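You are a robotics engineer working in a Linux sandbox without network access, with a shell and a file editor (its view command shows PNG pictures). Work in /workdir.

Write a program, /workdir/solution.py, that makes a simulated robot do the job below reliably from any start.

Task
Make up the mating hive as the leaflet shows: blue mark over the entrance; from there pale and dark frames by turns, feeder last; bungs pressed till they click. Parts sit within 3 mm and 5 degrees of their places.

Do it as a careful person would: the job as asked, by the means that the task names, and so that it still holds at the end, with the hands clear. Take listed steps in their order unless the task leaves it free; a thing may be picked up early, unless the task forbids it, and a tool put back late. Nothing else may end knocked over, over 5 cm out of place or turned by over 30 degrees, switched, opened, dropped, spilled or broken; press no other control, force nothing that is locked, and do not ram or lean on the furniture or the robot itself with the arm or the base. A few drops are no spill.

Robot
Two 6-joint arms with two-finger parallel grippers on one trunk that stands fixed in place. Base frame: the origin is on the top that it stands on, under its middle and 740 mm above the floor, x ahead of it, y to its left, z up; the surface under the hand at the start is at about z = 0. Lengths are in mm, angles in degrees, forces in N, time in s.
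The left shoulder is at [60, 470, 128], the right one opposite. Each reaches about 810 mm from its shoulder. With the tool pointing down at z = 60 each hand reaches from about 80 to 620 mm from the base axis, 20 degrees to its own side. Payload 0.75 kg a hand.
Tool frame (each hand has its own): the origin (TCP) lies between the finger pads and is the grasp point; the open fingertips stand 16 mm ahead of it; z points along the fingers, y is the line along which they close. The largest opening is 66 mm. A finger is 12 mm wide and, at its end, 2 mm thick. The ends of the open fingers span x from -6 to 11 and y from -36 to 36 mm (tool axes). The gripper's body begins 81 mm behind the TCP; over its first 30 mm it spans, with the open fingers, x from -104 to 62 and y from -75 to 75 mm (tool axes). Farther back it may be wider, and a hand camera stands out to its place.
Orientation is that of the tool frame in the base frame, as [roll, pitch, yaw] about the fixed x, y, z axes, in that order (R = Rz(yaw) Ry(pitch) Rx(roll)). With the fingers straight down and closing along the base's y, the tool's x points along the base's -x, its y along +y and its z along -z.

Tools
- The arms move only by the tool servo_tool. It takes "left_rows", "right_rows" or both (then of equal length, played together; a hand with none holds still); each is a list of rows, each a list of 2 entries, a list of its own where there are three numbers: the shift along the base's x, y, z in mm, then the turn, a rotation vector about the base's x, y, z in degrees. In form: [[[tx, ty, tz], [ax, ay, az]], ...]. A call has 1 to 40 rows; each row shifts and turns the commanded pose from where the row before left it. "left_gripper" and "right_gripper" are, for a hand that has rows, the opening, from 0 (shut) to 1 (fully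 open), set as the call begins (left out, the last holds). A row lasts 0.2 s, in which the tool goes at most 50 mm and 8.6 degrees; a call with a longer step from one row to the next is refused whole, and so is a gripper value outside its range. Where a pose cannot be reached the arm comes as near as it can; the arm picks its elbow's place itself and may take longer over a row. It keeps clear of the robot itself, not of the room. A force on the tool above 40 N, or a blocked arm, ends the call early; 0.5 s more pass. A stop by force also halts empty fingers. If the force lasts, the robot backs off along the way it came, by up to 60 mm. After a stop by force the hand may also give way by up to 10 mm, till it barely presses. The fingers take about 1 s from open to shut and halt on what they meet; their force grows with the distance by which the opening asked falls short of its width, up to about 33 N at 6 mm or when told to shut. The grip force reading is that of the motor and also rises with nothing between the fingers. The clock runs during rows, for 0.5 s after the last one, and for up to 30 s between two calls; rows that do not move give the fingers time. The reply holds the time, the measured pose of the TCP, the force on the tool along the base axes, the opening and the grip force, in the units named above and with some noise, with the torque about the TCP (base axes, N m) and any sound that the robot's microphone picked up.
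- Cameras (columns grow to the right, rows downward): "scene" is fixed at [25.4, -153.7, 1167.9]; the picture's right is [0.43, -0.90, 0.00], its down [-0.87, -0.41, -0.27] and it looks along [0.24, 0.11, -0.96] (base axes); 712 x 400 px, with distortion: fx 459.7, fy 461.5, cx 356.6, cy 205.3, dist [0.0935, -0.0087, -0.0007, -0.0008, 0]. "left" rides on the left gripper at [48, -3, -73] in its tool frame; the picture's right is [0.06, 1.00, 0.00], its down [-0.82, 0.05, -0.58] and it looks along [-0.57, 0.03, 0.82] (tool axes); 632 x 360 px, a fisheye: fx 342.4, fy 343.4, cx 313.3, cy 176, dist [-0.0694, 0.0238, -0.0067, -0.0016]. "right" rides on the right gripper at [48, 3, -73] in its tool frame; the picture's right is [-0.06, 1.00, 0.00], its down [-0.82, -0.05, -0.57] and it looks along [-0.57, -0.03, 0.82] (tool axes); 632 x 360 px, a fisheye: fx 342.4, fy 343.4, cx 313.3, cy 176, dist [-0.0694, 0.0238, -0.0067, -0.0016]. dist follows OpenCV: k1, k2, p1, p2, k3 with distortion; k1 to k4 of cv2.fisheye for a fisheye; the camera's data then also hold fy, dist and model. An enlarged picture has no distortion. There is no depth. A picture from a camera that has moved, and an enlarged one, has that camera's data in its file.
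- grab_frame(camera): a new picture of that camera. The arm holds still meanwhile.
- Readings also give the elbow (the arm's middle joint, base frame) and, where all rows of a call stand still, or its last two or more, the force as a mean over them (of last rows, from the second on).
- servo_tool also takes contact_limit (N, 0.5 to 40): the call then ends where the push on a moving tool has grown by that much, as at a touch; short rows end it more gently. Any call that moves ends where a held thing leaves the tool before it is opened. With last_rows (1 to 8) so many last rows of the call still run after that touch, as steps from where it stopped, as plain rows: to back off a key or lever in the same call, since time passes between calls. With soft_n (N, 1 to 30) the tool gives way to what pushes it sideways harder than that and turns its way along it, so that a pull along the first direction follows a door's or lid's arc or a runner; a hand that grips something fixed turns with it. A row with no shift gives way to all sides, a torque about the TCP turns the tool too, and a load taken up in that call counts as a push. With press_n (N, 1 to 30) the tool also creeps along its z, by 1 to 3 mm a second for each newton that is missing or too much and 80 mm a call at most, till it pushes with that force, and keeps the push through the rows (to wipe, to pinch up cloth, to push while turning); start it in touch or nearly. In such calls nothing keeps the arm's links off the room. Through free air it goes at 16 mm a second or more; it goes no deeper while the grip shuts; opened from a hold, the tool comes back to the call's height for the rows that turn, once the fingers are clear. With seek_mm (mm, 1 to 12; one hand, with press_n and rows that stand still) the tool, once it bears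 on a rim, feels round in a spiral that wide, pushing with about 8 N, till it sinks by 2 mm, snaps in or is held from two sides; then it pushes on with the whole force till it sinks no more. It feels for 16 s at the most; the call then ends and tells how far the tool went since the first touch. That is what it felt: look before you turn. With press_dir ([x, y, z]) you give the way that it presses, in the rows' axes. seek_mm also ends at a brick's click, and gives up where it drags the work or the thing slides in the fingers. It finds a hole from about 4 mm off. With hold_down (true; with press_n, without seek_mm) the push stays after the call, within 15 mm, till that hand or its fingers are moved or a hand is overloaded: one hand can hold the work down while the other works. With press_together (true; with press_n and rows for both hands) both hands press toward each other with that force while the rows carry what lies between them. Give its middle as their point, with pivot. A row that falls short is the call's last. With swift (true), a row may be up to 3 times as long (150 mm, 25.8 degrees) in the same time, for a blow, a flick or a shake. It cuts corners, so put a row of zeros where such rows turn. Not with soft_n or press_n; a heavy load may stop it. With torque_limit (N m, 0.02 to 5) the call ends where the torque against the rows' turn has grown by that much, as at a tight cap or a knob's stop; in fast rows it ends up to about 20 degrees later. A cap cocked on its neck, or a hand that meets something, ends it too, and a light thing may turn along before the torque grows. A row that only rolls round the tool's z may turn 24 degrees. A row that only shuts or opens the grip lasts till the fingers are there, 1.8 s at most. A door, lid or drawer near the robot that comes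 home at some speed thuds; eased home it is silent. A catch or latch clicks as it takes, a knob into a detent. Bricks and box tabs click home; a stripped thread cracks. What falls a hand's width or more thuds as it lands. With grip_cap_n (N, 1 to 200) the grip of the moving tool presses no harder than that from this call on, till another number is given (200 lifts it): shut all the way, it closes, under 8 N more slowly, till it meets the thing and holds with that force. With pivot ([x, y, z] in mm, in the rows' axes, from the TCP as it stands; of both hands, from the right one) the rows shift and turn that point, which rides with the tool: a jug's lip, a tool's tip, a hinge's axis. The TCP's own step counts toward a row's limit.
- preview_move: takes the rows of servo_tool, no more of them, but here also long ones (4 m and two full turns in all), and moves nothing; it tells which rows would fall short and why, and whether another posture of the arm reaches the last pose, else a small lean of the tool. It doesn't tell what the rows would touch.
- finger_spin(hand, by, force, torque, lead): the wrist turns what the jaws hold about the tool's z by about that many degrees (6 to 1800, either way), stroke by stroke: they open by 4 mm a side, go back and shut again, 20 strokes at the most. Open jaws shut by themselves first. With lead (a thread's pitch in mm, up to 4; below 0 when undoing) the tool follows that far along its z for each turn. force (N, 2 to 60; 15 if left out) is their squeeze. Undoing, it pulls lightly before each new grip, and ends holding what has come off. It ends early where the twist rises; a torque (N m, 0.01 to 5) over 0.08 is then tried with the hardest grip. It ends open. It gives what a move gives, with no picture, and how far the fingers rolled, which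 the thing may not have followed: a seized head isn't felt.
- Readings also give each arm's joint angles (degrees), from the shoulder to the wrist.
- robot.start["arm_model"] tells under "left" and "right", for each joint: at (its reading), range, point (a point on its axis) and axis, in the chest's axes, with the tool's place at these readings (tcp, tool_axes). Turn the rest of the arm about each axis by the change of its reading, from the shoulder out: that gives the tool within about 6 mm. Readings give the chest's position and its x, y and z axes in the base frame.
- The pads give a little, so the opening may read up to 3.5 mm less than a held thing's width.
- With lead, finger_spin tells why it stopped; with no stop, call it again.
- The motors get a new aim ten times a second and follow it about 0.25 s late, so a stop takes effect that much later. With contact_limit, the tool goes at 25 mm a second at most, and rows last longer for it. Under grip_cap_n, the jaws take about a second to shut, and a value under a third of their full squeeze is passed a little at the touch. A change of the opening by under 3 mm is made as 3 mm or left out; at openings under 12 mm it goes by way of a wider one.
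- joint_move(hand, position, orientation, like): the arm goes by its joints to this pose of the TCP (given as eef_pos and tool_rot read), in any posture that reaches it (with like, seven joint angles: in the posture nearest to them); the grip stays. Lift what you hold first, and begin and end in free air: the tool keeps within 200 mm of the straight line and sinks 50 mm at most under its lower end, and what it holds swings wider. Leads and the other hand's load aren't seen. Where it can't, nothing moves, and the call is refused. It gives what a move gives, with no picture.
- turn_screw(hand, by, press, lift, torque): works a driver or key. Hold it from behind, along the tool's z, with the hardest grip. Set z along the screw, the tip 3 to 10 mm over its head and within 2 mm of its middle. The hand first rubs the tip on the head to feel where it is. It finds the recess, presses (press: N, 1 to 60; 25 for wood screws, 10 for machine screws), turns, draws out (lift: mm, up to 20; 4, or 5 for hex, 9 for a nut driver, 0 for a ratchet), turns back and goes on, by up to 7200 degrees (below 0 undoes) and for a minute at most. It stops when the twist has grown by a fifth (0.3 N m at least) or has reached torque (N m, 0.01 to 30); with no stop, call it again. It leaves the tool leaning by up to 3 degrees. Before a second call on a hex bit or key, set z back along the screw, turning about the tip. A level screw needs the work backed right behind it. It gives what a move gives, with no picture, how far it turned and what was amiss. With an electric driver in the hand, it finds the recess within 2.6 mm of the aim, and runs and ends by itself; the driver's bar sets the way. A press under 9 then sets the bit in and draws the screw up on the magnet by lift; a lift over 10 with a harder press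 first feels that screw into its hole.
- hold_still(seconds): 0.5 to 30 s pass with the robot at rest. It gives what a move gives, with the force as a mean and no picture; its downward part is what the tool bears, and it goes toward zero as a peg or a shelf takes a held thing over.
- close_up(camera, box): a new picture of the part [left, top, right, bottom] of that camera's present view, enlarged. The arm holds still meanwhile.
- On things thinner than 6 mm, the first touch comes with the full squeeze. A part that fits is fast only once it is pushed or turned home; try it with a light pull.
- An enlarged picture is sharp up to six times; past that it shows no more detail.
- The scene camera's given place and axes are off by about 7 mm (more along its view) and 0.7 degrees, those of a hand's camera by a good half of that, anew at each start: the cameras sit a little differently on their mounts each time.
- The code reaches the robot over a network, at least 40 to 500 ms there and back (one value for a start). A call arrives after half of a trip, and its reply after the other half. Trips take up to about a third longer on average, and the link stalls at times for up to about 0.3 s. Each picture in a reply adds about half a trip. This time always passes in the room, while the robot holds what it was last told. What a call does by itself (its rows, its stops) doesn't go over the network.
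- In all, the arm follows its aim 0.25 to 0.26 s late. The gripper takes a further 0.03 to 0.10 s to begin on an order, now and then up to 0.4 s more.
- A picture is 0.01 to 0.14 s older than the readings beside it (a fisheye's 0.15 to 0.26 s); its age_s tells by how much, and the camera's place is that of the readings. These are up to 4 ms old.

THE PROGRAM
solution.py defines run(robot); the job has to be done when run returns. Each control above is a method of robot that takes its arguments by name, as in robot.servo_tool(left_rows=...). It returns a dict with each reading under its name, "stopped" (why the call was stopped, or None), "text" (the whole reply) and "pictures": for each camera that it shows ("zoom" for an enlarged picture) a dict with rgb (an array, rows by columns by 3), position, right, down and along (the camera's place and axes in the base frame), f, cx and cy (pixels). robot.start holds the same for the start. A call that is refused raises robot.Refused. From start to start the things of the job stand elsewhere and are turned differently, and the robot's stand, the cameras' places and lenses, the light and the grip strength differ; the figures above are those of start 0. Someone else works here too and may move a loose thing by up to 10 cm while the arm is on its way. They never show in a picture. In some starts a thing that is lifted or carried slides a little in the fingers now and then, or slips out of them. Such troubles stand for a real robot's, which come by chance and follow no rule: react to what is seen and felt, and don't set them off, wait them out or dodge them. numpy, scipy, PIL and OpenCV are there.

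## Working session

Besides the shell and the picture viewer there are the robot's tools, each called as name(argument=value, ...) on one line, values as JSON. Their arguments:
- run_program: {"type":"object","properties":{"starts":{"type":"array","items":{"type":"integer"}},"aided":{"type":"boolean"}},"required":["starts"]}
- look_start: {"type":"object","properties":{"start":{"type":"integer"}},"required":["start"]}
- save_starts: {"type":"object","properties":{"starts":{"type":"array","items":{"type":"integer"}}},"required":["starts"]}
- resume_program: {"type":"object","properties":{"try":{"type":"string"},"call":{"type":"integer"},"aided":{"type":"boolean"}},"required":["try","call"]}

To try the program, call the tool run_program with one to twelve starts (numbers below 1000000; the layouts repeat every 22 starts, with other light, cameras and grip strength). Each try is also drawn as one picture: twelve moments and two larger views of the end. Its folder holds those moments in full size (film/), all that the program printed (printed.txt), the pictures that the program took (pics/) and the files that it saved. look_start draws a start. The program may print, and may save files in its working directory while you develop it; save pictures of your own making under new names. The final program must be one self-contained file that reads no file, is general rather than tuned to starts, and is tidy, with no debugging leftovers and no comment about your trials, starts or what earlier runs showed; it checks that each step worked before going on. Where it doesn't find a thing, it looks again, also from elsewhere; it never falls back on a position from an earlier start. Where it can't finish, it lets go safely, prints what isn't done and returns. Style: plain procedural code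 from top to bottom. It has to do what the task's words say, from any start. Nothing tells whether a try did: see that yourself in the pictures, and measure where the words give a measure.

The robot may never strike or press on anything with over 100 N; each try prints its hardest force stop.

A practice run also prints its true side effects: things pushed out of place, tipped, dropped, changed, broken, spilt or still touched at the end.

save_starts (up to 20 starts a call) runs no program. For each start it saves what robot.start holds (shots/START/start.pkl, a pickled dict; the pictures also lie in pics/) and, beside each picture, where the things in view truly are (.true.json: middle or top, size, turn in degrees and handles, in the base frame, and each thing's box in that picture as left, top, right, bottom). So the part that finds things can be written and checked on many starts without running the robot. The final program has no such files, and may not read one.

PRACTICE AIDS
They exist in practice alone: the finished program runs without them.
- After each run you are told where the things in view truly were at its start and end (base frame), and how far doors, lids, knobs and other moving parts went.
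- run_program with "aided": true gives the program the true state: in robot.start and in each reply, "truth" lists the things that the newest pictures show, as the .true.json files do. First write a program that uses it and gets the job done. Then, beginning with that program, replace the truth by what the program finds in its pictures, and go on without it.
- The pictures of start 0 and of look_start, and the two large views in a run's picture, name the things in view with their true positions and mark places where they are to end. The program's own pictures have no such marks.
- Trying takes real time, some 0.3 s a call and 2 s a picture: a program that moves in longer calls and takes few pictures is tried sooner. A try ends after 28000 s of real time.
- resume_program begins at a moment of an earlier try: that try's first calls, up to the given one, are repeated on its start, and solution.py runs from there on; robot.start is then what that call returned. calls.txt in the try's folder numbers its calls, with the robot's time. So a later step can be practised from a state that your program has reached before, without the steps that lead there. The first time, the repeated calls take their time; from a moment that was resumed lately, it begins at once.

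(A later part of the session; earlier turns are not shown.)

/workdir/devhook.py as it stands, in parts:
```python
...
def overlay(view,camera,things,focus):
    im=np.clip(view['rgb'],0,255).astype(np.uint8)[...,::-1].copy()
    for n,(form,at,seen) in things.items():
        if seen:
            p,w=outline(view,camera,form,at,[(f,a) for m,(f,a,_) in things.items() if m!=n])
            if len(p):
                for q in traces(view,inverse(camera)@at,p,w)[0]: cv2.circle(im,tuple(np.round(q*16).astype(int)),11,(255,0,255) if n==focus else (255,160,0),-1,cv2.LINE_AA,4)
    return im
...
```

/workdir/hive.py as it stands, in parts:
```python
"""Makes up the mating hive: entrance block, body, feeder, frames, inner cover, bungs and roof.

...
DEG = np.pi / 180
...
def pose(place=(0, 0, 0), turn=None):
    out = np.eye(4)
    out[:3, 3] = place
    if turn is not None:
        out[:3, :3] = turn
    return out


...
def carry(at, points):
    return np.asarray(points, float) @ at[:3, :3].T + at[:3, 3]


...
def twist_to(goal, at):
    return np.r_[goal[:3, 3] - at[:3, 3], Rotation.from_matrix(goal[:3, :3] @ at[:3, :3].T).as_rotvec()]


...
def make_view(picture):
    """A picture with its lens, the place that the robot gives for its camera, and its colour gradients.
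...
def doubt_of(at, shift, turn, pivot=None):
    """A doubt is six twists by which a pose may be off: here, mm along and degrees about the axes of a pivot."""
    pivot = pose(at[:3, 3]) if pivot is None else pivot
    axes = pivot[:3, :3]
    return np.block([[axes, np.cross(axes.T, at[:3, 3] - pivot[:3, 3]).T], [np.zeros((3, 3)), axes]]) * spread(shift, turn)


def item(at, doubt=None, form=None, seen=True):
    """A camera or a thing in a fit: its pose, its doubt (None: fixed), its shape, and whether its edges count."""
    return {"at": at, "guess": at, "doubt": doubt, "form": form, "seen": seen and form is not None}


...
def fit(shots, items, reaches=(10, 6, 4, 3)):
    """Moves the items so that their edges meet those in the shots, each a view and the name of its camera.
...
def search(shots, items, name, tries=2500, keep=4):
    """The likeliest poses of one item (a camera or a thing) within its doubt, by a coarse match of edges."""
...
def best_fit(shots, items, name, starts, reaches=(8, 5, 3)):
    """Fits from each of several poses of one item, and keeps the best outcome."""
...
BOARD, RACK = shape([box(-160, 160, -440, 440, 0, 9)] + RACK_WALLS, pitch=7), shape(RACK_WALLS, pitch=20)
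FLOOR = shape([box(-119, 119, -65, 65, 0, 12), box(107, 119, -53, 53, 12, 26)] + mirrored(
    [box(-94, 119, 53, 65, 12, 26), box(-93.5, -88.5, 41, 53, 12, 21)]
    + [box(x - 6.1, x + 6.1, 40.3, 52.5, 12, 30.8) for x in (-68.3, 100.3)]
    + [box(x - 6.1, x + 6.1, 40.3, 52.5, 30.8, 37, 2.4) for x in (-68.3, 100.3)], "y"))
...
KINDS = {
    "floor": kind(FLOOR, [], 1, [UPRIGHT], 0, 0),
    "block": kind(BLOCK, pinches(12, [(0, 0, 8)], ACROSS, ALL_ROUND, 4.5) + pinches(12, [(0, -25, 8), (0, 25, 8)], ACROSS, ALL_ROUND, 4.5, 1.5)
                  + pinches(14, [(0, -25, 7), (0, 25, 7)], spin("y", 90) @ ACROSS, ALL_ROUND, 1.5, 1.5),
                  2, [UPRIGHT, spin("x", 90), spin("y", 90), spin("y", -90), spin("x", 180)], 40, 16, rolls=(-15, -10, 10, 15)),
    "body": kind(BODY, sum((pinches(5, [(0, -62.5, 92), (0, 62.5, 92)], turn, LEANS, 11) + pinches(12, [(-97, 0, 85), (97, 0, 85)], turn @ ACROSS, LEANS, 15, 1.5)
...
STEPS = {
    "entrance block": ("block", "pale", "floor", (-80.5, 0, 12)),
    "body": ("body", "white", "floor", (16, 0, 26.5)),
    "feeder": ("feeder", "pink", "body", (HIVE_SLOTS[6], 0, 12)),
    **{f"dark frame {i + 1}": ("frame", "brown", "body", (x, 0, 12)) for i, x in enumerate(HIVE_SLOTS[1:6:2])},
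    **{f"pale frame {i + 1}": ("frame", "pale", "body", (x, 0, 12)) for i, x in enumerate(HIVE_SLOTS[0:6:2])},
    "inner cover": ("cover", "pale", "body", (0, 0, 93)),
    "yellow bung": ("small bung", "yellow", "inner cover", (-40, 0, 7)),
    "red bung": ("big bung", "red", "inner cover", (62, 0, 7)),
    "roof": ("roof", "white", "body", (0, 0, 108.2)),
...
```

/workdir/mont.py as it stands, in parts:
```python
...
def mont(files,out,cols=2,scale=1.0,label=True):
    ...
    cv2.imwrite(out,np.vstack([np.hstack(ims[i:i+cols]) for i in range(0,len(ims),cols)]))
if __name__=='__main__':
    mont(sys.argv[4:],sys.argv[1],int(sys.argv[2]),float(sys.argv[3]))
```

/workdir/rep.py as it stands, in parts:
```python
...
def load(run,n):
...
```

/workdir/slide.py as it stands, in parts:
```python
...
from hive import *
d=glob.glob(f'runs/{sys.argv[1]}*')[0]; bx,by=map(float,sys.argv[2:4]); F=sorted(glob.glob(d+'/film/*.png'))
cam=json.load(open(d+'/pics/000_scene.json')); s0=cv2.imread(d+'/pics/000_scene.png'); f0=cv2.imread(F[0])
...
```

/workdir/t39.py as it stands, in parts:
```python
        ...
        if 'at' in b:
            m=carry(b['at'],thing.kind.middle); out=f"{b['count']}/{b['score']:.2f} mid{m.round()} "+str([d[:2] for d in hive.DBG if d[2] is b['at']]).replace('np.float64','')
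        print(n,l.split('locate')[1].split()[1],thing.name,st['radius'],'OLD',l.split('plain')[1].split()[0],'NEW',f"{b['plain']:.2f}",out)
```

View /workdir/v/a1.jpg

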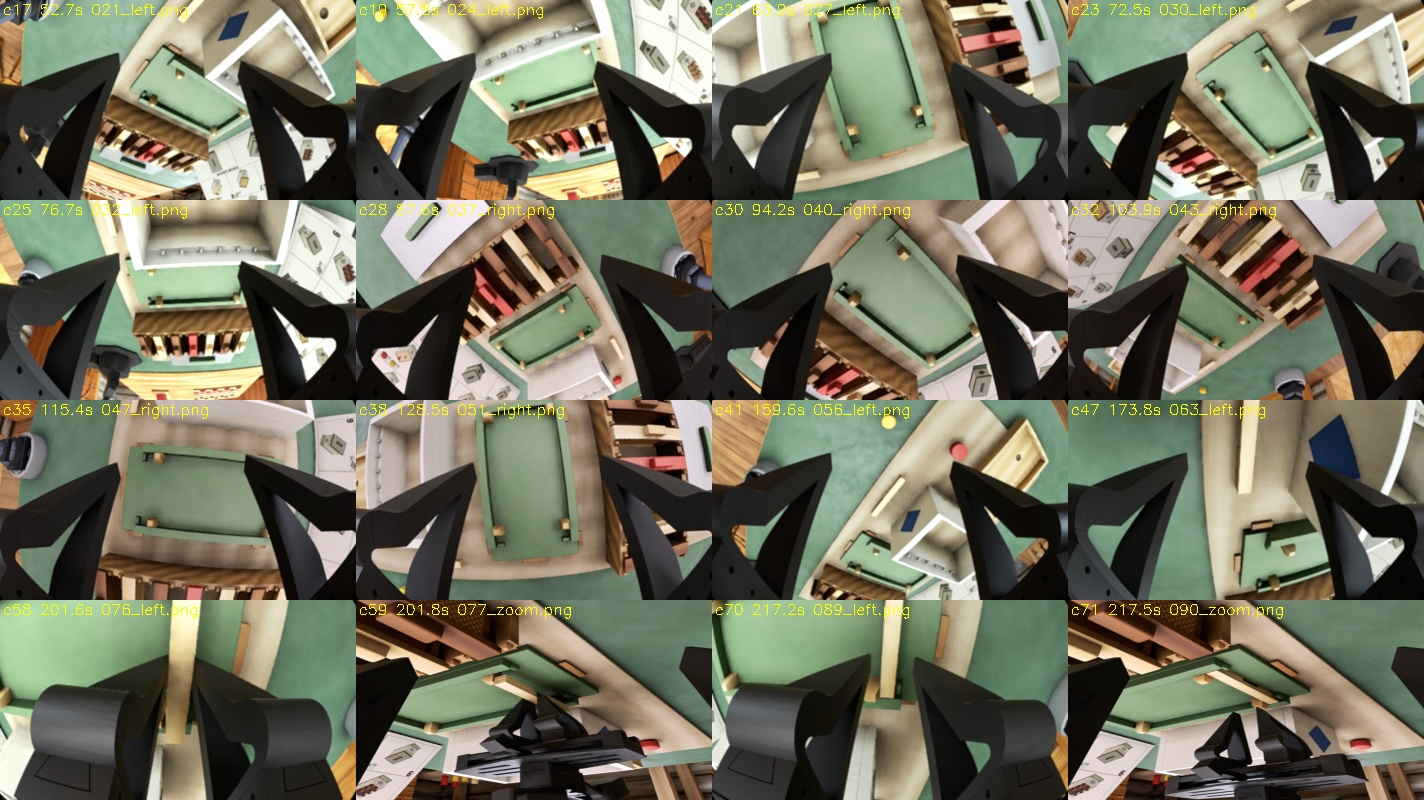

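```bash
cd /workdir; cat > meas.py <<'E'
# offsets from the floor's nominal places, from a run's own pictures: python3 meas.py RUN bx by frames|bungs pic pic ...
import sys,glob,json,os
from rep import *
def measure(d,bx,by,what,nums,out=None):
    board=pose((bx,by,0)); nom={'floor':board@pose((-.7,0,9))}
    for n,(k,c,s,o) in STEPS.items(): nom[n]=nom[s]@pose(o)
    names=['body']+([n for n in STEPS if STEPS[n][0] in('frame','feeder')] if what=='frames' else ['inner cover','yellow bung','red bung'])
    if what=='block': names=['entrance block']
    items={'board':item(board,None,BOARD),'floor':item(nom['floor'],None,FLOOR),**{n:item(nom[n],None,KINDS[STEPS[n][0]].form) for n in names}}; shots=[]
    for i,n in enumerate(nums):
        f=glob.glob(f'{d}/pics/{n:03d}_*.png')[0]; v=make_view(dict(json.load(open(f[:-3]+'json')),rgb=cv2.imread(f)[...,::-1]))
        items[i]=item(v['given'],doubt_of(v['given'],10,3.5)); best_fit([(v,i)],items,i,search([(v,i)],items,i,8000,5),(8,5,3,2))
        if items[i]['score']>.3: shots.append((v,i))
    for n in names: items[n]=item(nom[n],doubt_of(nom[n],3,2 if 'bung' in n or n=='body' or 'cover' in n else (1,.5,2),pose(carry(nom[n],KINDS[STEPS[n][0]].middle))),items[n]['form'])
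    fit(shots,items,(5,3,3,2,2)); s=f"{d[9:]} {what} cams {[round(items[i]['score'],2) for _,i in shots]}".replace('np.float64','')
    for n in names:
        m=pose(KINDS[STEPS[n][0]].middle); e=twist_to(items[n]['at']@m,nom[n]@m); s+=f"\n   {n:15s} {e[:3].round(1)} |{np.linalg.norm(e[:3]):.1f}| {np.linalg.norm(e[3:])/DEG:.1f}deg {items[n]['count']}/{items[n]['score']:.2f}"
    print(s,flush=True)
    return [overlay(v,items[i]['at'],{k:(t['form'],t['at'],t['seen']) for k,t in items.items() if t['form']},'') for v,i in shots]
if __name__=='__main__':
    import mont
    ims=measure(glob.glob(f'runs/{sys.argv[1]}*')[0],float(sys.argv[2]),float(sys.argv[3]),sys.argv[4],list(map(int,sys.argv[5:])))
    mont.mont([cv2.resize(im,(500,360)) for im in ims],f'v/m_{sys.argv[1][-3:]}_{sys.argv[4]}.jpg',2)
E
export OMP_NUM_THREADS=1 OPENBLAS_NUM_THREADS=1
( timeout 200 python3 meas.py 045_start226 375 -50 bungs 566 567; timeout 200 python3 meas.py 045_start226 375 -50 frames 421 422; timeout 200 python3 meas.py 045_start227 375 0 bungs 581 582; timeout 200 python3 meas.py 045_start227 375 0 frames 430 431;  timeout 200 python3 meas.py 045_start234 375 -50 bungs 555 556; timeout 200 python3 meas.py 045_start234 375 -50 frames 407 408; timeout 200 python3 meas.py 045_start237 375 -50 bungs 549 550; timeout 200 python3 meas.py 045_start237 375 -50 frames 382 383 ) > /tmp/m0 2>&1 &
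( timeout 200 python3 meas.py 044_start221 375 -50 bungs 621 622; timeout 200 python3 meas.py 044_start221 375 -50 frames 428 429; timeout 200 python3 meas.py 044_start222 375 -50 bungs 684 685; timeout 200 python3 meas.py 044_start222 375 -50 frames 520;  timeout 200 python3 meas.py 044_start224 375 -50 bungs 562 563; timeout 200 python3 meas.py 044_start224 375 -50 frames 440 441; timeout 200 python3 meas.py 044_start225 375 -50 bungs 612 613; timeout 200 python3 meas.py 044_start225 375 -50 frames 442 443 ) > /tmp/m1 2>&1; wait; cat /tmp/m0 /tmp/m1
```

```text
start226 bungs cams [(0.58), (0.63)]
   body            [ 0.4  0.4 -0.1] |0.5| 0.4deg 85/0.78
   inner cover     [-0.3  1.7  2.2] |2.8| 0.6deg 506/0.66
   yellow bung     [-0.8 -0.   0.2] |0.9| 0.3deg 42/0.50
   red bung        [-0.6  1.2  2.9] |3.2| 1.1deg 109/0.72
start226 frames cams [(0.37), (0.57)]
   body            [0.3 0.7 1.2] |1.4| 0.2deg 783/0.41
   feeder          [1.2 0.9 1. ] |1.8| 0.5deg 121/0.66
   dark frame 1    [0.5 2.8 2.3] |3.7| 0.5deg 233/0.45
   dark frame 2    [1.1 3.5 1.9] |4.1| 0.4deg 200/0.50
   dark frame 3    [0.  2.6 2.3] |3.5| 0.6deg 224/0.58
   pale frame 1    [0.7 3.2 2.1] |3.9| 0.5deg 213/0.60
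   pale frame 2    [0.1 3.5 1.8] |3.9| 0.2deg 253/0.51
   pale frame 3    [0.9 3.8 2.9] |4.9| 0.4deg 275/0.59
start227 bungs cams [(0.13), (0.66)]
   body            [ 0.1 -0.5 -1. ] |1.1| 0.8deg 90/0.52
   inner cover     [-0.4  2.   5. ] |5.4| 0.2deg 648/0.41
   yellow bung     [-3.4 -2.6  2.7] |5.0| 2.6deg 83/0.40
   red bung        [-0.9  0.3  3.4] |3.5| 1.7deg 74/0.47
start227 frames cams [(0.1), (0.63)]
   body            [-0.1  0.7  0.9] |1.2| 0.4deg 792/0.39
   feeder          [-0.8  0.5  0.5] |1.1| 0.2deg 121/0.77
   dark frame 1    [-1.8 -3.4 -2.6] |4.7| 0.3deg 228/0.27
   dark frame 2    [-1.  -0.3 -0.1] |1.0| 0.8deg 255/0.40
   dark frame 3    [-0.1 -1.6 -0.8] |1.8| 0.4deg 223/0.37
   pale frame 1    [-0.2  1.6  0.6] |1.7| 0.5deg 235/0.32
   pale frame 2    [0.1 1.4 1.2] |1.8| 0.3deg 200/0.46
   pale frame 3    [-0.5  0.6  0.8] |1.2| 0.6deg 264/0.35
start234 bungs cams [(0.09), (0.67)]
   body            [-0.1  0.2 -0.3] |0.4| 0.2deg 83/0.78
   inner cover     [-0.2  2.3  2.2] |3.2| 0.3deg 511/0.49
   yellow bung     [-0.4 -0.5  0.2] |0.6| 1.4deg 42/0.68
   red bung        [ 0.5 -1.7  0.1] |1.8| 2.6deg 84/0.41
start234 frames cams [(0.16), (0.58)]
   body            [0.3 1.  1.2] |1.6| 0.4deg 788/0.40
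   feeder          [-0.1  2.1  1.7] |2.7| 0.3deg 110/0.64
   dark frame 1    [1. 1. 1.] |1.7| 0.3deg 231/0.32
   dark frame 2    [ 0.2 -0.4 -0.4] |0.6| 0.3deg 217/0.40
   dark frame 3    [0.1 0.8 0.4] |0.9| 0.3deg 230/0.39
   pale frame 1    [0.8 0.6 0.7] |1.2| 0.3deg 218/0.41
   pale frame 2    [0.1 1.1 0.8] |1.4| 0.3deg 265/0.38
   pale frame 3    [0.4 1.5 1.5] |2.1| 0.2deg 281/0.38
start237 bungs cams [(0.13), (0.64)]
   body            [0.1 0.7 0.5] |0.9| 0.3deg 69/0.78
   inner cover     [0.3 0.9 1.6] |1.8| 0.2deg 539/0.47
   yellow bung     [-0.1 -0.4 -0.1] |0.5| 0.5deg 42/0.73
   red bung        [0.3 0.5 1.3] |1.4| 1.6deg 101/0.48
start237 frames cams [(0.25), (0.58)]
   body            [0.3 1.1 1.3] |1.8| 0.2deg 794/0.41
   feeder          [0.1 0.6 0.5] |0.8| 0.2deg 126/0.56
   dark frame 1    [0.1 1.6 1.3] |2.1| 0.8deg 241/0.39
   dark frame 2    [ 0.3 -1.2 -0.4] |1.3| 0.4deg 196/0.45
   dark frame 3    [-0.1  2.2  3. ] |3.7| 0.7deg 255/0.43
   pale frame 1    [0.6 1.2 1.2] |1.8| 0.1deg 231/0.49
   pale frame 2    [-0.9 -0.3 -0.5] |1.0| 1.1deg 255/0.44
   pale frame 3    [-0.5  1.5  1.2] |2.0| 0.2deg 272/0.42
start221 bungs cams [(0.58), (0.69)]
   body            [ 0.9 -0.1 -1. ] |1.4| 0.4deg 69/0.81
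   inner cover     [0.8 1.5 0.8] |1.9| 0.3deg 536/0.70
   yellow bung     [ 1.  -0.1 -0.9] |1.4| 0.6deg 42/0.78
   red bung        [1.  1.3 0.7] |1.8| 1.5deg 103/0.73
start221 frames cams [(0.35), (0.64)]
   body            [0.5 0.9 0.6] |1.2| 0.2deg 782/0.45
   feeder          [-0.3  0.6  0.1] |0.7| 0.3deg 128/0.72
   dark frame 1    [ 0.6  0.  -0.2] |0.6| 0.4deg 238/0.44
   dark frame 2    [0.  2.3 0.8] |2.4| 0.7deg 218/0.56
   dark frame 3    [-0.1  2.7  0.9] |2.9| 0.4deg 239/0.67
   pale frame 1    [-1.   0.6 -0.3] |1.2| 0.6deg 233/0.56
   pale frame 2    [0.4 1.9 0.9] |2.1| 0.4deg 260/0.55
   pale frame 3    [0.6 2.8 1.4] |3.2| 0.3deg 275/0.62
start222 bungs cams [(0.65), (0.67)]
   body            [-1.9  1.3  1.6] |2.9| 0.7deg 81/0.79
   inner cover     [-0.8  0.6  2.1] |2.3| 0.2deg 530/0.70
   yellow bung     [-2.  -0.5  0.8] |2.2| 0.4deg 42/0.73
   red bung        [-1.   0.5  1.7] |2.0| 1.4deg 108/0.76
start222 frames cams [(0.44)]
   body            [-1.2 -1.2  1.6] |2.3| 0.2deg 332/0.28
   feeder          [ 0.3 -0.3 -0. ] |0.4| 0.1deg 3/0.15
   dark frame 1    [-2.4 -1.2 -0.5] |2.7| 0.5deg 142/0.44
   dark frame 2    [-1.1 -0.6  0.8] |1.5| 0.9deg 90/0.57
   dark frame 3    [-1.8 -0.6  0.6] |2.0| 0.1deg 113/0.63
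   pale frame 1    [-1.6 -0.6  0.8] |1.9| 0.4deg 133/0.58
   pale frame 2    [-1.5 -1.2  0.9] |2.1| 0.2deg 147/0.46
   pale frame 3    [-1.4 -2.   0.4] |2.4| 0.5deg 145/0.71
start224 bungs cams [(0.26), (0.75)]
   body            [0.2 1.  0.8] |1.3| 0.8deg 30/0.85
   inner cover     [-0.  -0.1  3.7] |3.8| 0.3deg 515/0.51
   yellow bung     [ 3.1 -0.1  1.6] |3.5| 1.3deg 67/0.14
   red bung        [ 0.1 -1.3  4.5] |4.7| 2.5deg 115/0.57
start224 frames cams [(0.16), (0.6)]
   body            [0.1 1.  1.3] |1.6| 0.1deg 790/0.37
   feeder          [0.  1.  1.1] |1.5| 0.5deg 132/0.66
   dark frame 1    [-0.4  0.2  0.6] |0.7| 0.6deg 235/0.34
   dark frame 2    [-0.2  2.1  1.9] |2.8| 0.4deg 209/0.44
   dark frame 3    [0.2 1.8 1.3] |2.2| 0.4deg 258/0.40
   pale frame 1    [0.2 1.2 1.1] |1.7| 1.0deg 220/0.37
   pale frame 2    [-0.7  0.9  1. ] |1.5| 0.4deg 256/0.37
   pale frame 3    [-0.1  3.2  2.5] |4.1| 0.2deg 276/0.40
start225 bungs cams [(0.33), (0.7)]
   body            [-0.9  1.3  1.8] |2.4| 0.4deg 100/0.86
   inner cover     [-1.3  2.5  3.8] |4.7| 0.3deg 600/0.55
   yellow bung     [0.  3.8 6.2] |7.3| 4.4deg 118/0.37
   red bung        [-1.1  0.7  3. ] |3.3| 2.0deg 74/0.59
start225 frames cams [(0.25), (0.62)]
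   body            [-0.2  0.7  1. ] |1.3| 0.2deg 798/0.41
   feeder          [-0.8  1.7  1.4] |2.3| 0.5deg 125/0.69
   dark frame 1    [-0.3  2.3  1.7] |2.9| 0.2deg 238/0.36
   dark frame 2    [-0.1  1.5  2.3] |2.8| 1.2deg 203/0.48
   dark frame 3    [ 0.1 -1.7 -1. ] |2.0| 0.7deg 220/0.63
   pale frame 1    [-0.6  1.2  0.8] |1.6| 0.6deg 233/0.44
   pale frame 2    [0.5 3.7 2.3] |4.3| 0.4deg 254/0.42
   pale frame 3    [-0.3  2.   0.8] |2.2| 0.3deg 279/0.60
```

```bash
cd /workdir; cmp solution.py solution_clean_044.py && echo same
```

```text
same
```

run_program(starts=[228,231,235,238])

```text
start 228: the program ran to its end; ended at 995 s after 547 calls; force stops 0; side effects: none; picture: runs/046_start228/film.png
truly, at the start (base frame, mm): entrance block middle [250.0, 175.0, 16.0], turned -90.0 degrees; hive body middle [405.0, 175.0, 59.0], turned -90.0 degrees; pale wax frame middle [417.0, -175.0, 56.0], turned -90.0 degrees; dark comb frame middle [249.0, -175.0, 56.0], turned -90.0 degrees; pale wax frame middle [291.0, -175.0, 56.0], turned -90.0 degrees; dark comb frame middle [333.0, -175.0, 56.0], turned -90.0 degrees; pale wax frame middle [501.0, -175.0, 56.0], turned -90.0 degrees; dark comb frame middle [459.0, -175.0, 56.0], turned -90.0 degrees; frame feeder middle [375.0, -175.0, 56.0], turned -90.0 degrees; hive inner cover middle [436.0, 406.0, 27.0], turned -45.0 degrees; hive roof middle [447.0, -378.0, 32.0], turned 84.0 degrees; feed bung middle [257.0, 399.0, 20.0], turned -54.0 degrees; queen cell bung middle [233.0, 475.0, 11.0], turned -166.0 degrees; hive floor middle [374.0, 0.0, 28.0], turned -90.0 degrees; hive work board middle [375.0, 0.0, 40.0], turned -90.0 degrees; hive leaflet middle [680.0, -34.0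, 133.0], turned -91.0 degrees
truly, at the end (base frame, mm): entrance block middle [293.0, 0.0, 28.0], turned -90.0 degrees; hive body middle [390.0, -1.0, 86.0], turned -90.0 degrees; hive inner cover middle [391.0, -1.0, 147.0], turned -90.0 degrees; hive roof middle [390.0, 0.0, 167.0], turned -90.0 degrees; feed bung middle [452.0, -1.0, 148.0], turned 54.0 degrees; queen cell bung middle [351.0, -1.0, 147.0], turned -84.0 degrees

start 231: the program ran to its end; ended at 1128 s after 507 calls; force stops 0; side effects: none; picture: runs/046_start231/film.png
truly, at the start (base frame, mm): entrance block middle [234.0, 210.0, 16.0], turned 105.0 degrees; hive body middle [405.0, 125.0, 59.0], turned -90.0 degrees; pale wax frame middle [417.0, -225.0, 56.0], turned -90.0 degrees; dark comb frame middle [249.0, -225.0, 56.0], turned -90.0 degrees; pale wax frame middle [291.0, -225.0, 56.0], turned -90.0 degrees; dark comb frame middle [333.0, -225.0, 56.0], turned -90.0 degrees; pale wax frame middle [501.0, -225.0, 56.0], turned -90.0 degrees; dark comb frame middle [459.0, -225.0, 56.0], turned -90.0 degrees; frame feeder middle [375.0, -225.0, 56.0], turned -90.0 degrees; hive inner cover middle [440.0, 357.0, 27.0], turned -146.0 degrees; hive roof middle [410.0, -435.0, 32.0], turned -15.0 degrees; feed bung middle [133.0, 314.0, 11.0], turned 35.0 degrees; queen cell bung middle [251.0, 384.0, 20.0], turned -135.0 degrees; hive floor middle [374.0, -50.0, 28.0], turned -90.0 degrees; hive work board middle [375.0, -50.0, 40.0], turned -90.0 degrees; hive leaflet middle [662.0, -29.0, 133.0], turned -88.0 degrees
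truly, at the end (base frame, mm): entrance block middle [294.0, -50.0, 28.0], turned 90.0 degrees; hive body middle [390.0, -51.0, 86.0], turned -90.0 degrees; hive inner cover middle [390.0, -51.0, 147.0], turned -90.0 degrees; hive roof middle [390.0, -50.0, 167.0], turned 90.0 degrees; feed bung middle [452.0, -51.0, 147.0], turned -111.0 degrees; queen cell bung middle [350.0, -51.0, 147.0], turned -69.0 degrees

start 235: the program ran to its end; ended at 4218 s after 1536 calls; force stops 0; side effects: none; picture: runs/046_start235/film.png
truly, at the start (base frame, mm): entrance block middle [213.0, 116.0, 15.0], turned 14.0 degrees; hive body middle [405.0, 125.0, 59.0], turned -90.0 degrees; pale wax frame middle [417.0, -225.0, 56.0], turned -90.0 degrees; dark comb frame middle [249.0, -225.0, 56.0], turned -90.0 degrees; pale wax frame middle [291.0, -225.0, 56.0], turned -90.0 degrees; dark comb frame middle [333.0, -225.0, 56.0], turned -90.0 degrees; pale wax frame middle [501.0, -225.0, 56.0], turned -90.0 degrees; dark comb frame middle [459.0, -225.0, 56.0], turned -90.0 degrees; frame feeder middle [375.0, -225.0, 56.0], turned -90.0 degrees; hive inner cover middle [459.0, 327.0, 23.0], turned 144.0 degrees; hive roof middle [433.0, -382.0, 32.0], turned 96.0 degrees; feed bung middle [267.0, 402.0, 12.0], turned 10.0 degrees; queen cell bung middle [202.0, 337.0, 11.0], turned -15.0 degrees; hive floor middle [374.0, -50.0, 28.0], turned -90.0 degrees; hive work board middle [375.0, -50.0, 40.0], turned -90.0 degrees; hive leaflet middle [671.0, -90.0, 133.0], turned -90.0 degrees
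truly, at the end (base frame, mm): entrance block middle [294.0, -50.0, 28.0], turned 90.0 degrees; hive body middle [391.0, -51.0, 86.0], turned -90.0 degrees; pale wax frame middle [417.0, -225.0, 56.0], turned -90.0 degrees; dark comb frame middle [339.0, -51.0, 91.0], turned 90.0 degrees; pale wax frame middle [319.0, -60.0, 81.0], turned 93.0 degrees; dark comb frame middle [391.0, -51.0, 91.0], turned 90.0 degrees; pale wax frame middle [501.0, -225.0, 56.0], turned -90.0 degrees; dark comb frame middle [442.0, -52.0, 91.0], turned -90.0 degrees; frame feeder middle [468.0, -51.0, 91.0], turned -90.0 degrees; hive inner cover middle [459.0, 327.0, 23.0], turned 144.0 degrees; hive roof middle [433.0, -382.0, 32.0], turned 96.0 degrees; feed bung middle [267.0, 402.0, 12.0], turned 10.0 degrees; queen cell bung middle [202.0, 337.0, 11.0], turned -15.0 degrees
Not done: pale frame 1, pale frame 2, pale frame 3, inner cover, yellow bung, red bung, roof (the pale frame 1 doesn't come to sit in its place).

start 238: the program ran to its end; ended at 1345 s after 632 calls; force stops 0; side effects: none; picture: runs/046_start238/film.png
truly, at the start (base frame, mm): entrance block middle [212.0, 194.0, 15.0], turned -145.0 degrees; hive body middle [405.0, 125.0, 59.0], turned -90.0 degrees; pale wax frame middle [417.0, -225.0, 56.0], turned -90.0 degrees; dark comb frame middle [249.0, -225.0, 56.0], turned -90.0 degrees; pale wax frame middle [291.0, -225.0, 56.0], turned -90.0 degrees; dark comb frame middle [333.0, -225.0, 56.0], turned -90.0 degrees; pale wax frame middle [501.0, -225.0, 56.0], turned -90.0 degrees; dark comb frame middle [459.0, -225.0, 56.0], turned -90.0 degrees; frame feeder middle [375.0, -225.0, 56.0], turned -90.0 degrees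; hive inner cover middle [397.0, 375.0, 22.0], turned -30.0 degrees; hive roof middle [450.0, -429.0, 32.0], turned 16.0 degrees; feed bung middle [102.0, 335.0, 11.0], turned 24.0 degrees; queen cell bung middle [199.0, 284.0, 12.0], turned -84.0 degrees; hive floor middle [374.0, -50.0, 28.0], turned -90.0 degrees; hive work board middle [375.0, -50.0, 40.0], turned -90.0 degrees; hive leaflet middle [665.0, -38.0, 133.0], turned -88.0 degrees
truly, at the end (base frame, mm): entrance block middle [294.0, -50.0, 28.0], turned 90.0 degrees; hive body middle [391.0, -52.0, 86.0], turned -90.0 degrees; hive inner cover middle [391.0, -52.0, 147.0], turned -90.0 degrees; hive roof middle [392.0, -52.0, 167.0], turned -90.0 degrees; feed bung middle [453.0, -53.0, 147.0], turned -99.0 degrees
```

```bash
cd /workdir; for d in runs/046*; do echo $d $(grep hold_still $d/calls.txt | cut -d' ' -f1,2 | tr '\n' ';'); done; python3 - <<'E'
L=[l.split() for l in open('runs/046_start235/calls.txt')]
s=''
for l in L[200:]:
    c={'servo_tool':'.','grab_frame':'G','close_up':'z','joint_move':'j','hold_still':'H','preview_move':'p'}[l[3]]
    if int(l[0])%100==1: s+=f'\n{l[0]:>5} '
    s+=c
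print(s)
E
ls runs/046_start235/pics | wc -l
```

```text
runs/046_start228 44 156.7;
runs/046_start231
runs/046_start235 318 617.9;
runs/046_start238

  201 Gz...............Gz...G........Gz..Gz.............Gz...G.......Gz.Gz.........Gz......Gz.............
  301 ...Gz..G.........Hjj..zzzzzzzzz.G.G.G..G.G..G..G.G.G.G..G.G.G.G.zzzzzzzzz..zzzzzzzzz.G.G.G..G.G..G..
  401 G.G.G.G..G.G.G.G.zzzzzzzzz..zzzzzzzzz.G.G.G..G.G..G...G..zzzzzzzzz.G.G.G...G..zzzzzzzzz..G.G..G..G.G
  501 .G.G..G.G.G.G.zzzzzzzzz..zzzzzzzzz..G.G..G..G.G.G.G..G.G.G.G.zzzzzzzzz..zzzzzzzzz.G.G..G...G..zzzzzz
  601 zzz..G.G..G..G.G.G.G..G.G.G.G.zzzzzzzzz..zzzzzzzzz.G.G..G..G.G.G.G..G.G.G.G.zzzzzzzzz..zzzzzzzzz.G.G
  701 ..G...G..zzzzzzzzz.G.G..G..G.G.G.G..G.G.G.G.zzzzzzzzz..zzzzzzzzz.G.G..G..G.G.G.G..G.G.G.G.zzzzzzzzz.
  801 .G..zzzzzzzzz.G.G..G..G.G.G.G..G.G.G.G.zzzzzzzzz..zzzzzzzzz.G.G..G...G..zzzzzzzzz.G.G..G..G.G.G.G..G
  901 .G.G.G.zzzzzzzzz..zzzzzzzzz.G.G..G...G..zzzzzzzzz.G.G.G..G.G.G.G..G.G.G.G.zzzzzzzzz..zzzzzzzzz.G.G.G
 1001 ..G.G.G.G..G.G.G.G.zzzzzzzzz..G..zzzzzzzzz.G.G..G..G.G.G.G..G.G.G.G.zzzzzzzzz..zzzzzzzzz.G.G..G..G.G
 1101 .G.G..G.G.G.G.zzzzzzzzz..G..zzzzzzzzz.G.G..G..G.G.G.G..G.G.G.G.zzzzzzzzz..zzzzzzzzz.G.G..G...G..zzzz
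 1201 zzzzz.G.G..G..G.G.G.G..G.G.G.G.zzzzzzzzz..zzzzzzzzz.G.G..G...G..zzzzzzzzz.G.G..G..G.G.G.G..G.G.G.G.z
 1301 zzzzzzzz..zzzzzzzzz.G.G..G...G..zzzzzzzzz.G.G..G..G.G.G.G..G.G.G.G.zzzzzzzzz..zzzzzzzzz.G.G..G...G..
 1401 zzzzzzzzz.G.G..G..G.G.G.G..G.G.G.G.zzzzzzzzz..zzzzzzzzz.G.G..G...G..zzzzzzzzz.G.G..G..G.G.G.G..G.G.G
 1501 .G.zzzzzzzzz..zzzzzzzzz.G.G..G...G..
1646
```

View /workdir/runs/046_start235/film.png

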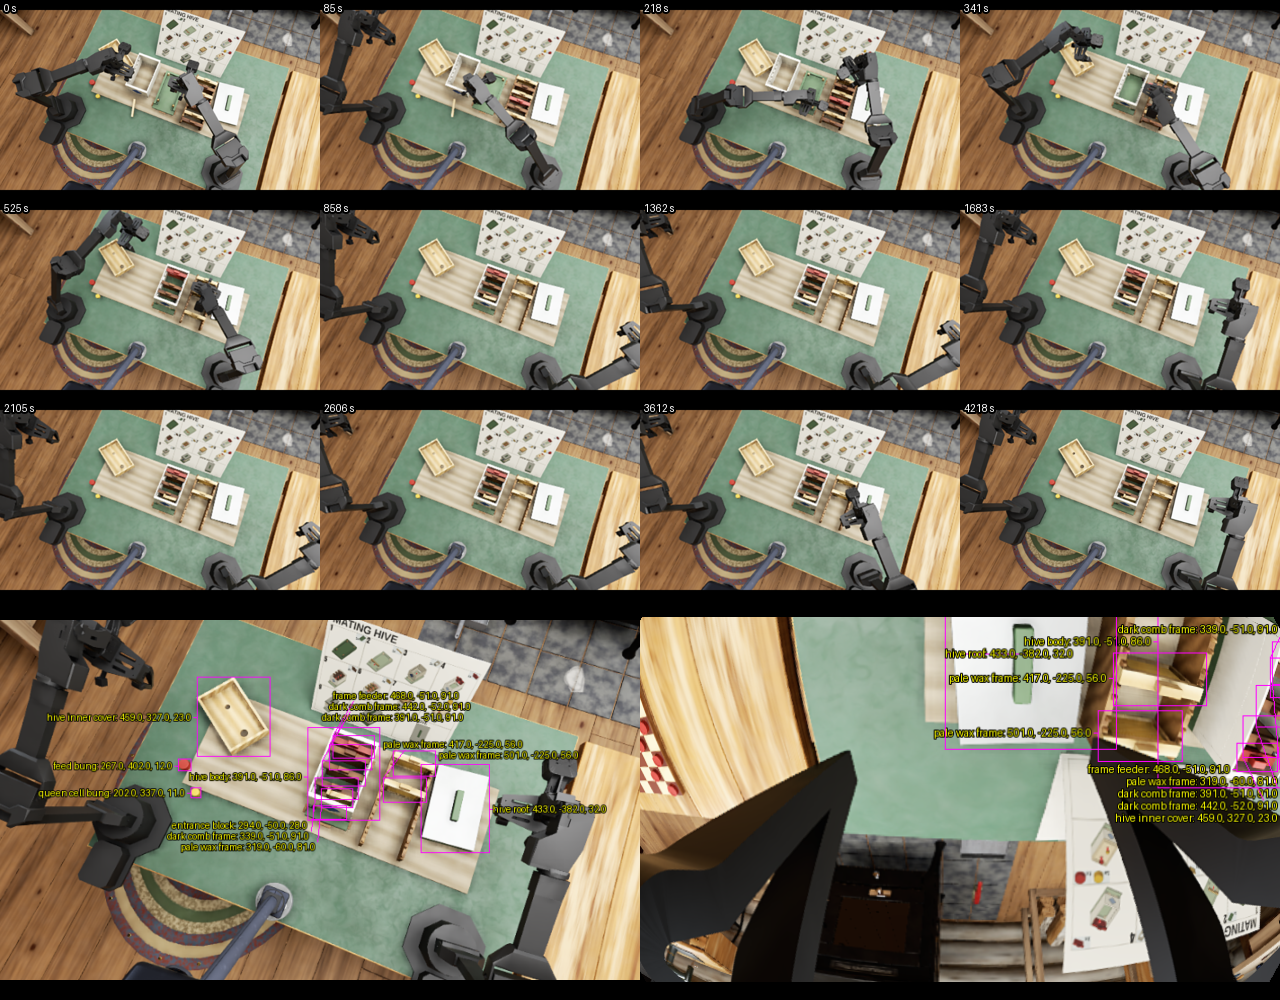

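```bash
cd /workdir; cat src/g_plan.py | sed -n 95,266p; cat mkres.py; cat x11.py
```

```text
        return all(map(roomy, random.permutation(between)))

    costs = lengths * (carrying_costs(arm, corners) if arm.held else 1) + 300
    for _ in range(2000):
        totals, onward = dijkstra(costs, indices=1, return_predecessors=True)
        if np.isinf(totals[0]):
            break
        path = [0]
        while path[-1] != 1:
            path.append(onward[path[-1]])
        blocked = next((leg for leg in [*zip(path, path), *zip(path, path[1:])] if not clear(*leg)), None)
        if not blocked:
            return corners[path]
        a, b = blocked if blocked[0] != blocked[1] else (blocked[0], slice(None))
        costs[a, b] = costs[b, a] = np.inf
    if berth > 10:
        return route(job, arm, goal, berth / 2)
    raise Mishap(f"the {arm.hand} arm has no clear way")


def viewpoint(job, arm, sights, avoid=(), across=None):
    """The joints from which the arm's camera best sees these shapes, clear of the shapes to avoid and not along the line across."""
    target = carry(sights[0][1], (sights[0][0]["low"] + sights[0][0]["high"]) / 2)
    hands = []
    for heading, lean, distance in product(range(0, 360, 20), (-25, -10, 5, 20), (220, 280, 350)):
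        turn = hand_turn(heading, lean)
        hands.append(pose(target - turn @ carry(arm.mount, (0, 0, distance)), turn))
    options, spare = joints_to(arm, np.array(hands))
    screens = obstacles(job, but=[name for name, thing in job.things.items() if any(thing.at is at for _, at in sights)])
    best = (-np.inf, None)
    for joints in [arm.joints, *options[spare > 12]]:
        shapes, camera = arm_shapes(arm, joints), hand_at(arm, joints) @ arm.mount
        offset = carry(inverse(camera), target)
        value = -np.linalg.norm(offset) / 700 - np.hypot(*offset[:2]) / 300 - np.abs(joints - arm.joints).sum() / 2500
        value += 0.1 * (joints is arm.joints) - (0 if across is None else 0.4 * (camera[:3, 2] @ across) ** 2)
        if value + 0.6 > best[0] and apart(shapes[1:], screens + list(sights), 45) > 40 and apart(shapes, avoid, 70) > 65:
            seen = [len(outline(arm.lens, camera, form, at, screens + list(avoid[:4]))[0]) / len(form["points"]) for form, at in sights]
            best = max(best, (value + min(np.mean(seen), 0.6), joints), key=lambda choice: choice[0])
    return best[1]


def resting_places(job, thing):
    """Poses in which a part can be set down on the way: in the rack, where it lay, and in the three roomiest spots on either side."""
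    board, origin = job.things["board"].at, thing.home if holder_of(job, thing) else thing.at
    others, spots = obstacles(job, but=[thing.name, "board"])[1:], []
    for x, y in [*product(range(-300, 101, 20), range(-400, 401, 40)), carry(inverse(board) @ origin, thing.kind.middle)[:2]]:
        inside = min(160 - abs(x), 440 - abs(y))
        spot = carry(board, (x, y, 9 if inside > 0 else 0))
        if abs(inside) > 35 and spot[0] > 60:
            free = apart([(SMALL_BUNG, pose(spot))], others + [(RACK if inside > 0 else BOARD, board)], 100)
            spots.append((free - 0.15 * np.linalg.norm(spot - origin[:3, 3]), spot))
    chosen = [spots[-1][1]]
    for _, spot in sorted(spots, key=lambda choice: -choice[0]):
        if sum(other[1] * spot[1] > 0 for other in chosen[1:]) < 3 and all(np.linalg.norm(spot - other) > 90 for other in chosen[1:]):
            chosen.append(spot)
    places, stands = free_slots(job, thing, rack_slots(job)), thing.kind.stands
    for stand in stands + [rest for rest in thing.kind.rests if thing.at[2, :3] @ rest[2] > 0.9 > max(stand[2] @ rest[2] for stand in stands)]:
        corners = thing.form["corners"] @ stand.T
        bulk = shape([box(*np.c_[corners.min(0), corners.max(0)].ravel()) @ stand])
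        options = [rest_on(thing.kind, spot, spin("z", yaw) @ stand) for spot in chosen for yaw in range(0, 360, 30)]
        places += [at for at in options if apart([(bulk, shifted(at, (0, 0, 9)))], obstacles(job, but=[thing.name]), 9) > 8]
    return places


def rest_on(part, spot, turn):
    """The pose of a part so turned, with its middle over the spot."""
    return pose(spot - (turn @ part.middle) * (1, 1, 0) - (0, 0, (part.form["corners"] @ turn[2]).min()), turn)


def hold_costs(arm, hands, lift):
    """A quick cost for each pose of the hand, which is infinite out of reach or in the table."""
    backed, lifted = hands.copy(), hands.copy()
    backed[..., :3, 3] -= APPROACH * hands[..., :3, 2]
    lifted[..., 2, 3] += lift
    (joints, spare), (upper, spare_lifted) = joints_to(arm, hands), joints_to(arm, lifted)
    spare = np.minimum.reduce([spare, spare_lifted, joints_to(arm, backed)[1]])
    lowest = (hands[..., 2, :3] @ PALM["corners"].T).min(-1) + hands[..., 2, 3]
    lean, look = (np.arccos(np.clip(-hands[..., 2, :3] @ way, -1, 1)) / DEG for way in ((0, 0, 1), arm.mount[:3, 2]))
    cost = 25 / (np.maximum(spare, 0) + 2) + (lean / 45) ** 2 + (look / 80) ** 2 + 30 * hands[..., 2, 1] ** 2 + (joints[..., 5] / 200) ** 2
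    return np.where((spare > 2) & (lowest > 3) & (lean < 62) & (np.abs(upper - joints).max(-1) < 60), cost, np.inf)


def opening_for(width, tight=False):
    return min(width + (7 if tight else 12), FULL_OPENING)


def lift_for(job, thing):
    """How far a part has to be lifted from where it is; one that has fallen or goes back out of the hive, until it is clear of everything."""
    others = obstacles(job, but=[thing.name]) if thing.fallen or thing.aside else []
    return next((lift for lift in range(thing.kind.lift, 150, 8) if apart([(thing.form, shifted(thing.at, (0, 0, lift)))], others) > 12), 150)


def meets_itself(job, arm, at):
    """Whether the robot would refuse this pose for being too near its own foot."""
    if np.linalg.norm((at[:3, 3] - shoulder(arm.hand))[:2]) > 270:
        return False
    path = np.r_[np.linspace(arm.order, REST_JOINTS, 3), np.linspace(REST_JOINTS, joints_to(arm, shifted(at, (0, 0, -5)))[0], 5)[1:]]
    tools = [chain(arm.hand, joints)[-1] for joints in path]
    rows = [[list(twist[:3]), list(twist[3:] / DEG)] for twist in map(twist_to, tools[1:], tools)]
    return "no clear posture" in job.robot.preview_move(**{arm.hand + "_rows": rows})["text"]


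def crowding(job, arm, thing, place, at, width, in_hand, tight):
    """The cost of the hand's nearness to other things while it holds a part there; infinite where it would touch (if tight: more than graze) them."""
    others, backed = obstacles(job, but=[thing.name]) + ([] if in_hand else [(thing.form, place)]), at @ pose((0, 0, -APPROACH))
    tips = 2 * (in_hand or tight) + min(apart([(fingers(round(opening_for(width, tight))), at @ pose((0, 0, -back)))], others, 4) for back in (0, 12, 30))
    if tips < 1:
        return np.inf
    palm = 2 * in_hand + min(apart([(PALM, at), (PALM, backed)], others, 22), 5 + apart([(fingers(FULL_OPENING), backed)], others, 17))
    forearm = apart([arm_shapes(arm, joints_to(arm, hand)[0])[1] for hand in (at, backed)], others, 15)
    return np.inf if palm < 7 or forearm < 14 else 1.5 / tips + (max(22 - palm, 0) / 4) ** 3


def holder_of(job, thing):
    return next((arm for arm in job.arms.values() if arm.held is thing), None)


def plan_move(job, thing, goals, tight=False):
    """The first move of the cheapest way to get a part to one of its goals: the arm, its grasp, and where it sets the part down.

    If tight, the part is taken with the fingers only just wide enough."""
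    part, arms, holder, lift = thing.kind, list(job.arms.values()), holder_of(job, thing), lift_for(job, thing)
    grasps = part.grasps + ([(inverse(holder.grip), holder.width, 0)] if holder else [])
    held_as, widths, extras = (np.array(column) for column in zip(*grasps))
    in_hand = (arms.index(holder) + 1) * len(grasps) - 1 if holder else None
    extras = np.tile(extras, 2) + 4 * np.array([thing.setbacks.count(hold) for hold in range(2 * len(grasps))])
    for most_moves in (1, 4) if goals else ():
        poses = [thing.at @ part.takings, np.concatenate([goal @ part.likenesses for goal in goals])]
        poses += [place @ part.likenesses for place in resting_places(job, thing)] if most_moves > 1 else []
        table = [np.concatenate([hold_costs(arm, alike @ held_as[:, None], part.lift if place else lift) for arm in arms]) for place, alike in enumerate(poses)]
        table[0] += np.inf if holder else 0
        best, checked = np.array([costs.min(1) for costs in table]), set()
        for _ in range(12000):
            steps = [(place, hold, table[place][hold].argmin()) for place, hold in cheapest_moves(best, extras, most_moves, in_hand)]
            hands = [poses[place][like] @ held_as[hold % len(grasps)] for place, hold, like in steps]
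            unchecked = [(check, step, at) for check in ("room", "robot") for step, at in zip(steps, hands) if (check, step) not in checked]
            if not unchecked:
                break
            check, (place, hold, like), at = unchecked[0]
            arm, width = arms[hold // len(grasps)], widths[hold % len(grasps)]
            if check == "room":
                there = poses[place][like] if place else thing.at
                table[place][hold, like] += crowding(job, arm, thing, there, at, width, hold == in_hand, tight and not place)
            elif meets_itself(job, arm, at):
                table[place][hold, like] = np.inf
            best[place, hold] = table[place][hold].min()
            checked.add((check, (place, hold, like)))
        if steps and not unchecked:
            down = 0 if holder else 1
            place, hold, like = steps[down]
            return SimpleNamespace(thing=thing, arm=arms[hold // len(grasps)], width=widths[hold % len(grasps)], hold=hold,
                                   grasp=inverse(thing.at) @ hands[0], like_grasp=held_as[hold % len(grasps)],
                                   place=poses[place][like], hand=hands[down], last=place == 1, lift=lift, tight=tight)
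    return None


def cheapest_moves(costs, extras, most_moves, first_hold):
    """The places and holds, in turn taking up and setting down, that lead from place 0 (or from a hold) to place 1."""
    at_place, trail, outcomes = np.where(np.arange(len(costs)) == 0, 0, np.inf), [], []
    for move in range(most_moves):
        taking = at_place[:, None] + costs
        holding = taking.min(0) + extras + 10
        if move == 0 and first_hold is not None:
            holding = np.where(np.arange(len(holding)) == first_hold, 0, np.inf)
        at_place = (holding + costs).min(1)
        trail.append((taking.argmin(0), (holding + costs).argmin(1)))
        outcomes.append(at_place[1])
    steps, place = [], 1
    for sources, holds in reversed(trail[:np.argmin(outcomes) + 1] if np.isfinite(min(outcomes)) else []):
        steps = [(sources[holds[place]], holds[place]), (place, holds[place])] + steps
        place = sources[holds[place]]
    return steps[first_hold is not None:]
# python3 mkres.py RUN STATE CALL "first part" ["last part"] : builds a solution.py that resumes there
import sys,glob,subprocess
run,n,call,first=sys.argv[1:5]; last=sys.argv[5] if len(sys.argv)>5 else 'roof'
d=glob.glob(f'/workdir/runs/{run}*')[0]; f=f'{d}/st{int(n):03d}.pkl' if n.isdigit() else f'{d}/ck_{n}.pkl'
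open('/workdir/x9.py','w').write(f'''def run(robot):
    S=hook(robot,1200)
    job=restore(robot,{f!r}); S.calls={call}; steps=list(STEPS)
    try:
        for name in steps[steps.index({first!r}):steps.index({last!r})+1]: install(job,job.parts[name])
    except Mishap as e: print('Not done',e)
    stand_down(job); print('; '.join(S.notes)[:600])
''')
subprocess.run(['python3','build.py','devhook.py','x9.py'],cwd='/workdir')
# practice only: resumes at a saved search, for the lost part alone
def run(robot):
    import glob,time,re
    S=hook(robot,2400); found=[]
    for f in glob.glob('/workdir/runs/03[89]_*/ck_seek*.pkl')+glob.glob('/workdir/runs/04?_*/ck_seek*.pkl'):
        n=int(re.findall(r'seek(\d+)',f)[0]); times={int(l.split()[0]):float(l.split()[1]) for l in open(f.rsplit('/',1)[0]+'/calls.txt') if l.split()[0].isdigit()} if glob.glob(f.rsplit('/',1)[0]+'/calls.txt') else {}
        if n in times: found.append((abs(times[n]-robot.start['t']),f))
    job=restore(robot,min(found)[1]); thing=missing(job,job.parts.values())[0]; print(min(found),thing.name)
    try: install(job,thing)
    except Mishap as e: print('Not done',e)
    stand_down(job); print('; '.join(S.notes)[:600],round(time.time()-S.t0))
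```

```bash
cd /workdir; python3 - <<'E'
import glob,os,cv2,mont
d='runs/046_start235'
L=[l.split() for l in open(d+'/calls.txt')]; calls=[(int(l[0]),l[1]) for l in L if l[3] in('grab_frame','close_up')]
files=sorted((f for f in glob.glob(d+'/pics/*.png') if not os.path.basename(f).startswith('000_')),key=lambda f:int(os.path.basename(f).split('_')[0]))
print(len(calls),len(files)); ims=[]
for (c,t),f in zip(calls,files):
    if 'zoom' not in f and (330<c<346 or 436<c<478):
        im=cv2.resize(cv2.imread(f),(474,270),interpolation=cv2.INTER_AREA); cv2.putText(im,f'c{c} {t}s {os.path.basename(f)}',(2,14),0,.5,(0,0,255),1); ims.append(im)
mont.mont(ims,'v/a1.jpg',3)
E
sed -n 305,322p runs/046_start235/calls.txt | tr '\n' ';'; ls runs/046_start235/pics | grep -c true; cat runs/046_start235/pics/000_scene.true.json 2>/dev/null | head -c 600; ls shots | head -3; head -c 700 shots/$(ls shots | head -1)/pics/000_scene.true.json
```

```text
820 820
305 585.0 s close_up;306 589.1 s servo_tool;307 597.2 s servo_tool;308 597.2 s grab_frame;309 600.4 s servo_tool;310 602.2 s servo_tool;311 603.4 s servo_tool;312 605.4 s servo_tool;313 606.6 s servo_tool;314 607.7 s servo_tool;315 611.3 s servo_tool;316 613.1 s servo_tool;317 616.3 s servo_tool;318 617.9 s hold_still;319 618.7 s joint_move;320 619.5 s joint_move;321 625.7 s servo_tool;322 632.0 s servo_tool;0
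0
1
10
{"time_s": 0.0, "things": [{"name": "entrance block", "centre": [212.0, 174.0, 15.0], "size": [104.0, 12.0, 14.0], "yaw": -18.0, "tilt": 8, "foot_top_z": [0.0, 29.0], "box": [257, 189, 289, 222]}, {"name": "hive body", "centre": [405.0, 125.0, 59.0], "size": [130.0, 206.0, 100.0], "yaw": -90.0, "tilt": 0, "foot_top_z": [9.0, 109.0], "box": [277, 90, 361, 193]}, {"name": "pale wax frame", "centre": [417.0, -225.0, 56.0], "size": [118.0, 18.0, 85.0], "yaw": -90.0, "tilt": 0, "foot_top_z": [13.0, 98.0], "box": [444, 184, 477, 208]}, {"name": "dark comb frame", "centre": [249.0, -225.0, 56.0], "size": [118.0, 18.0, 85.0], "yaw": -90.0, "tilt": 0, "foot_top_z": [13.0, 98.0], "box": [401, 240, 450
```

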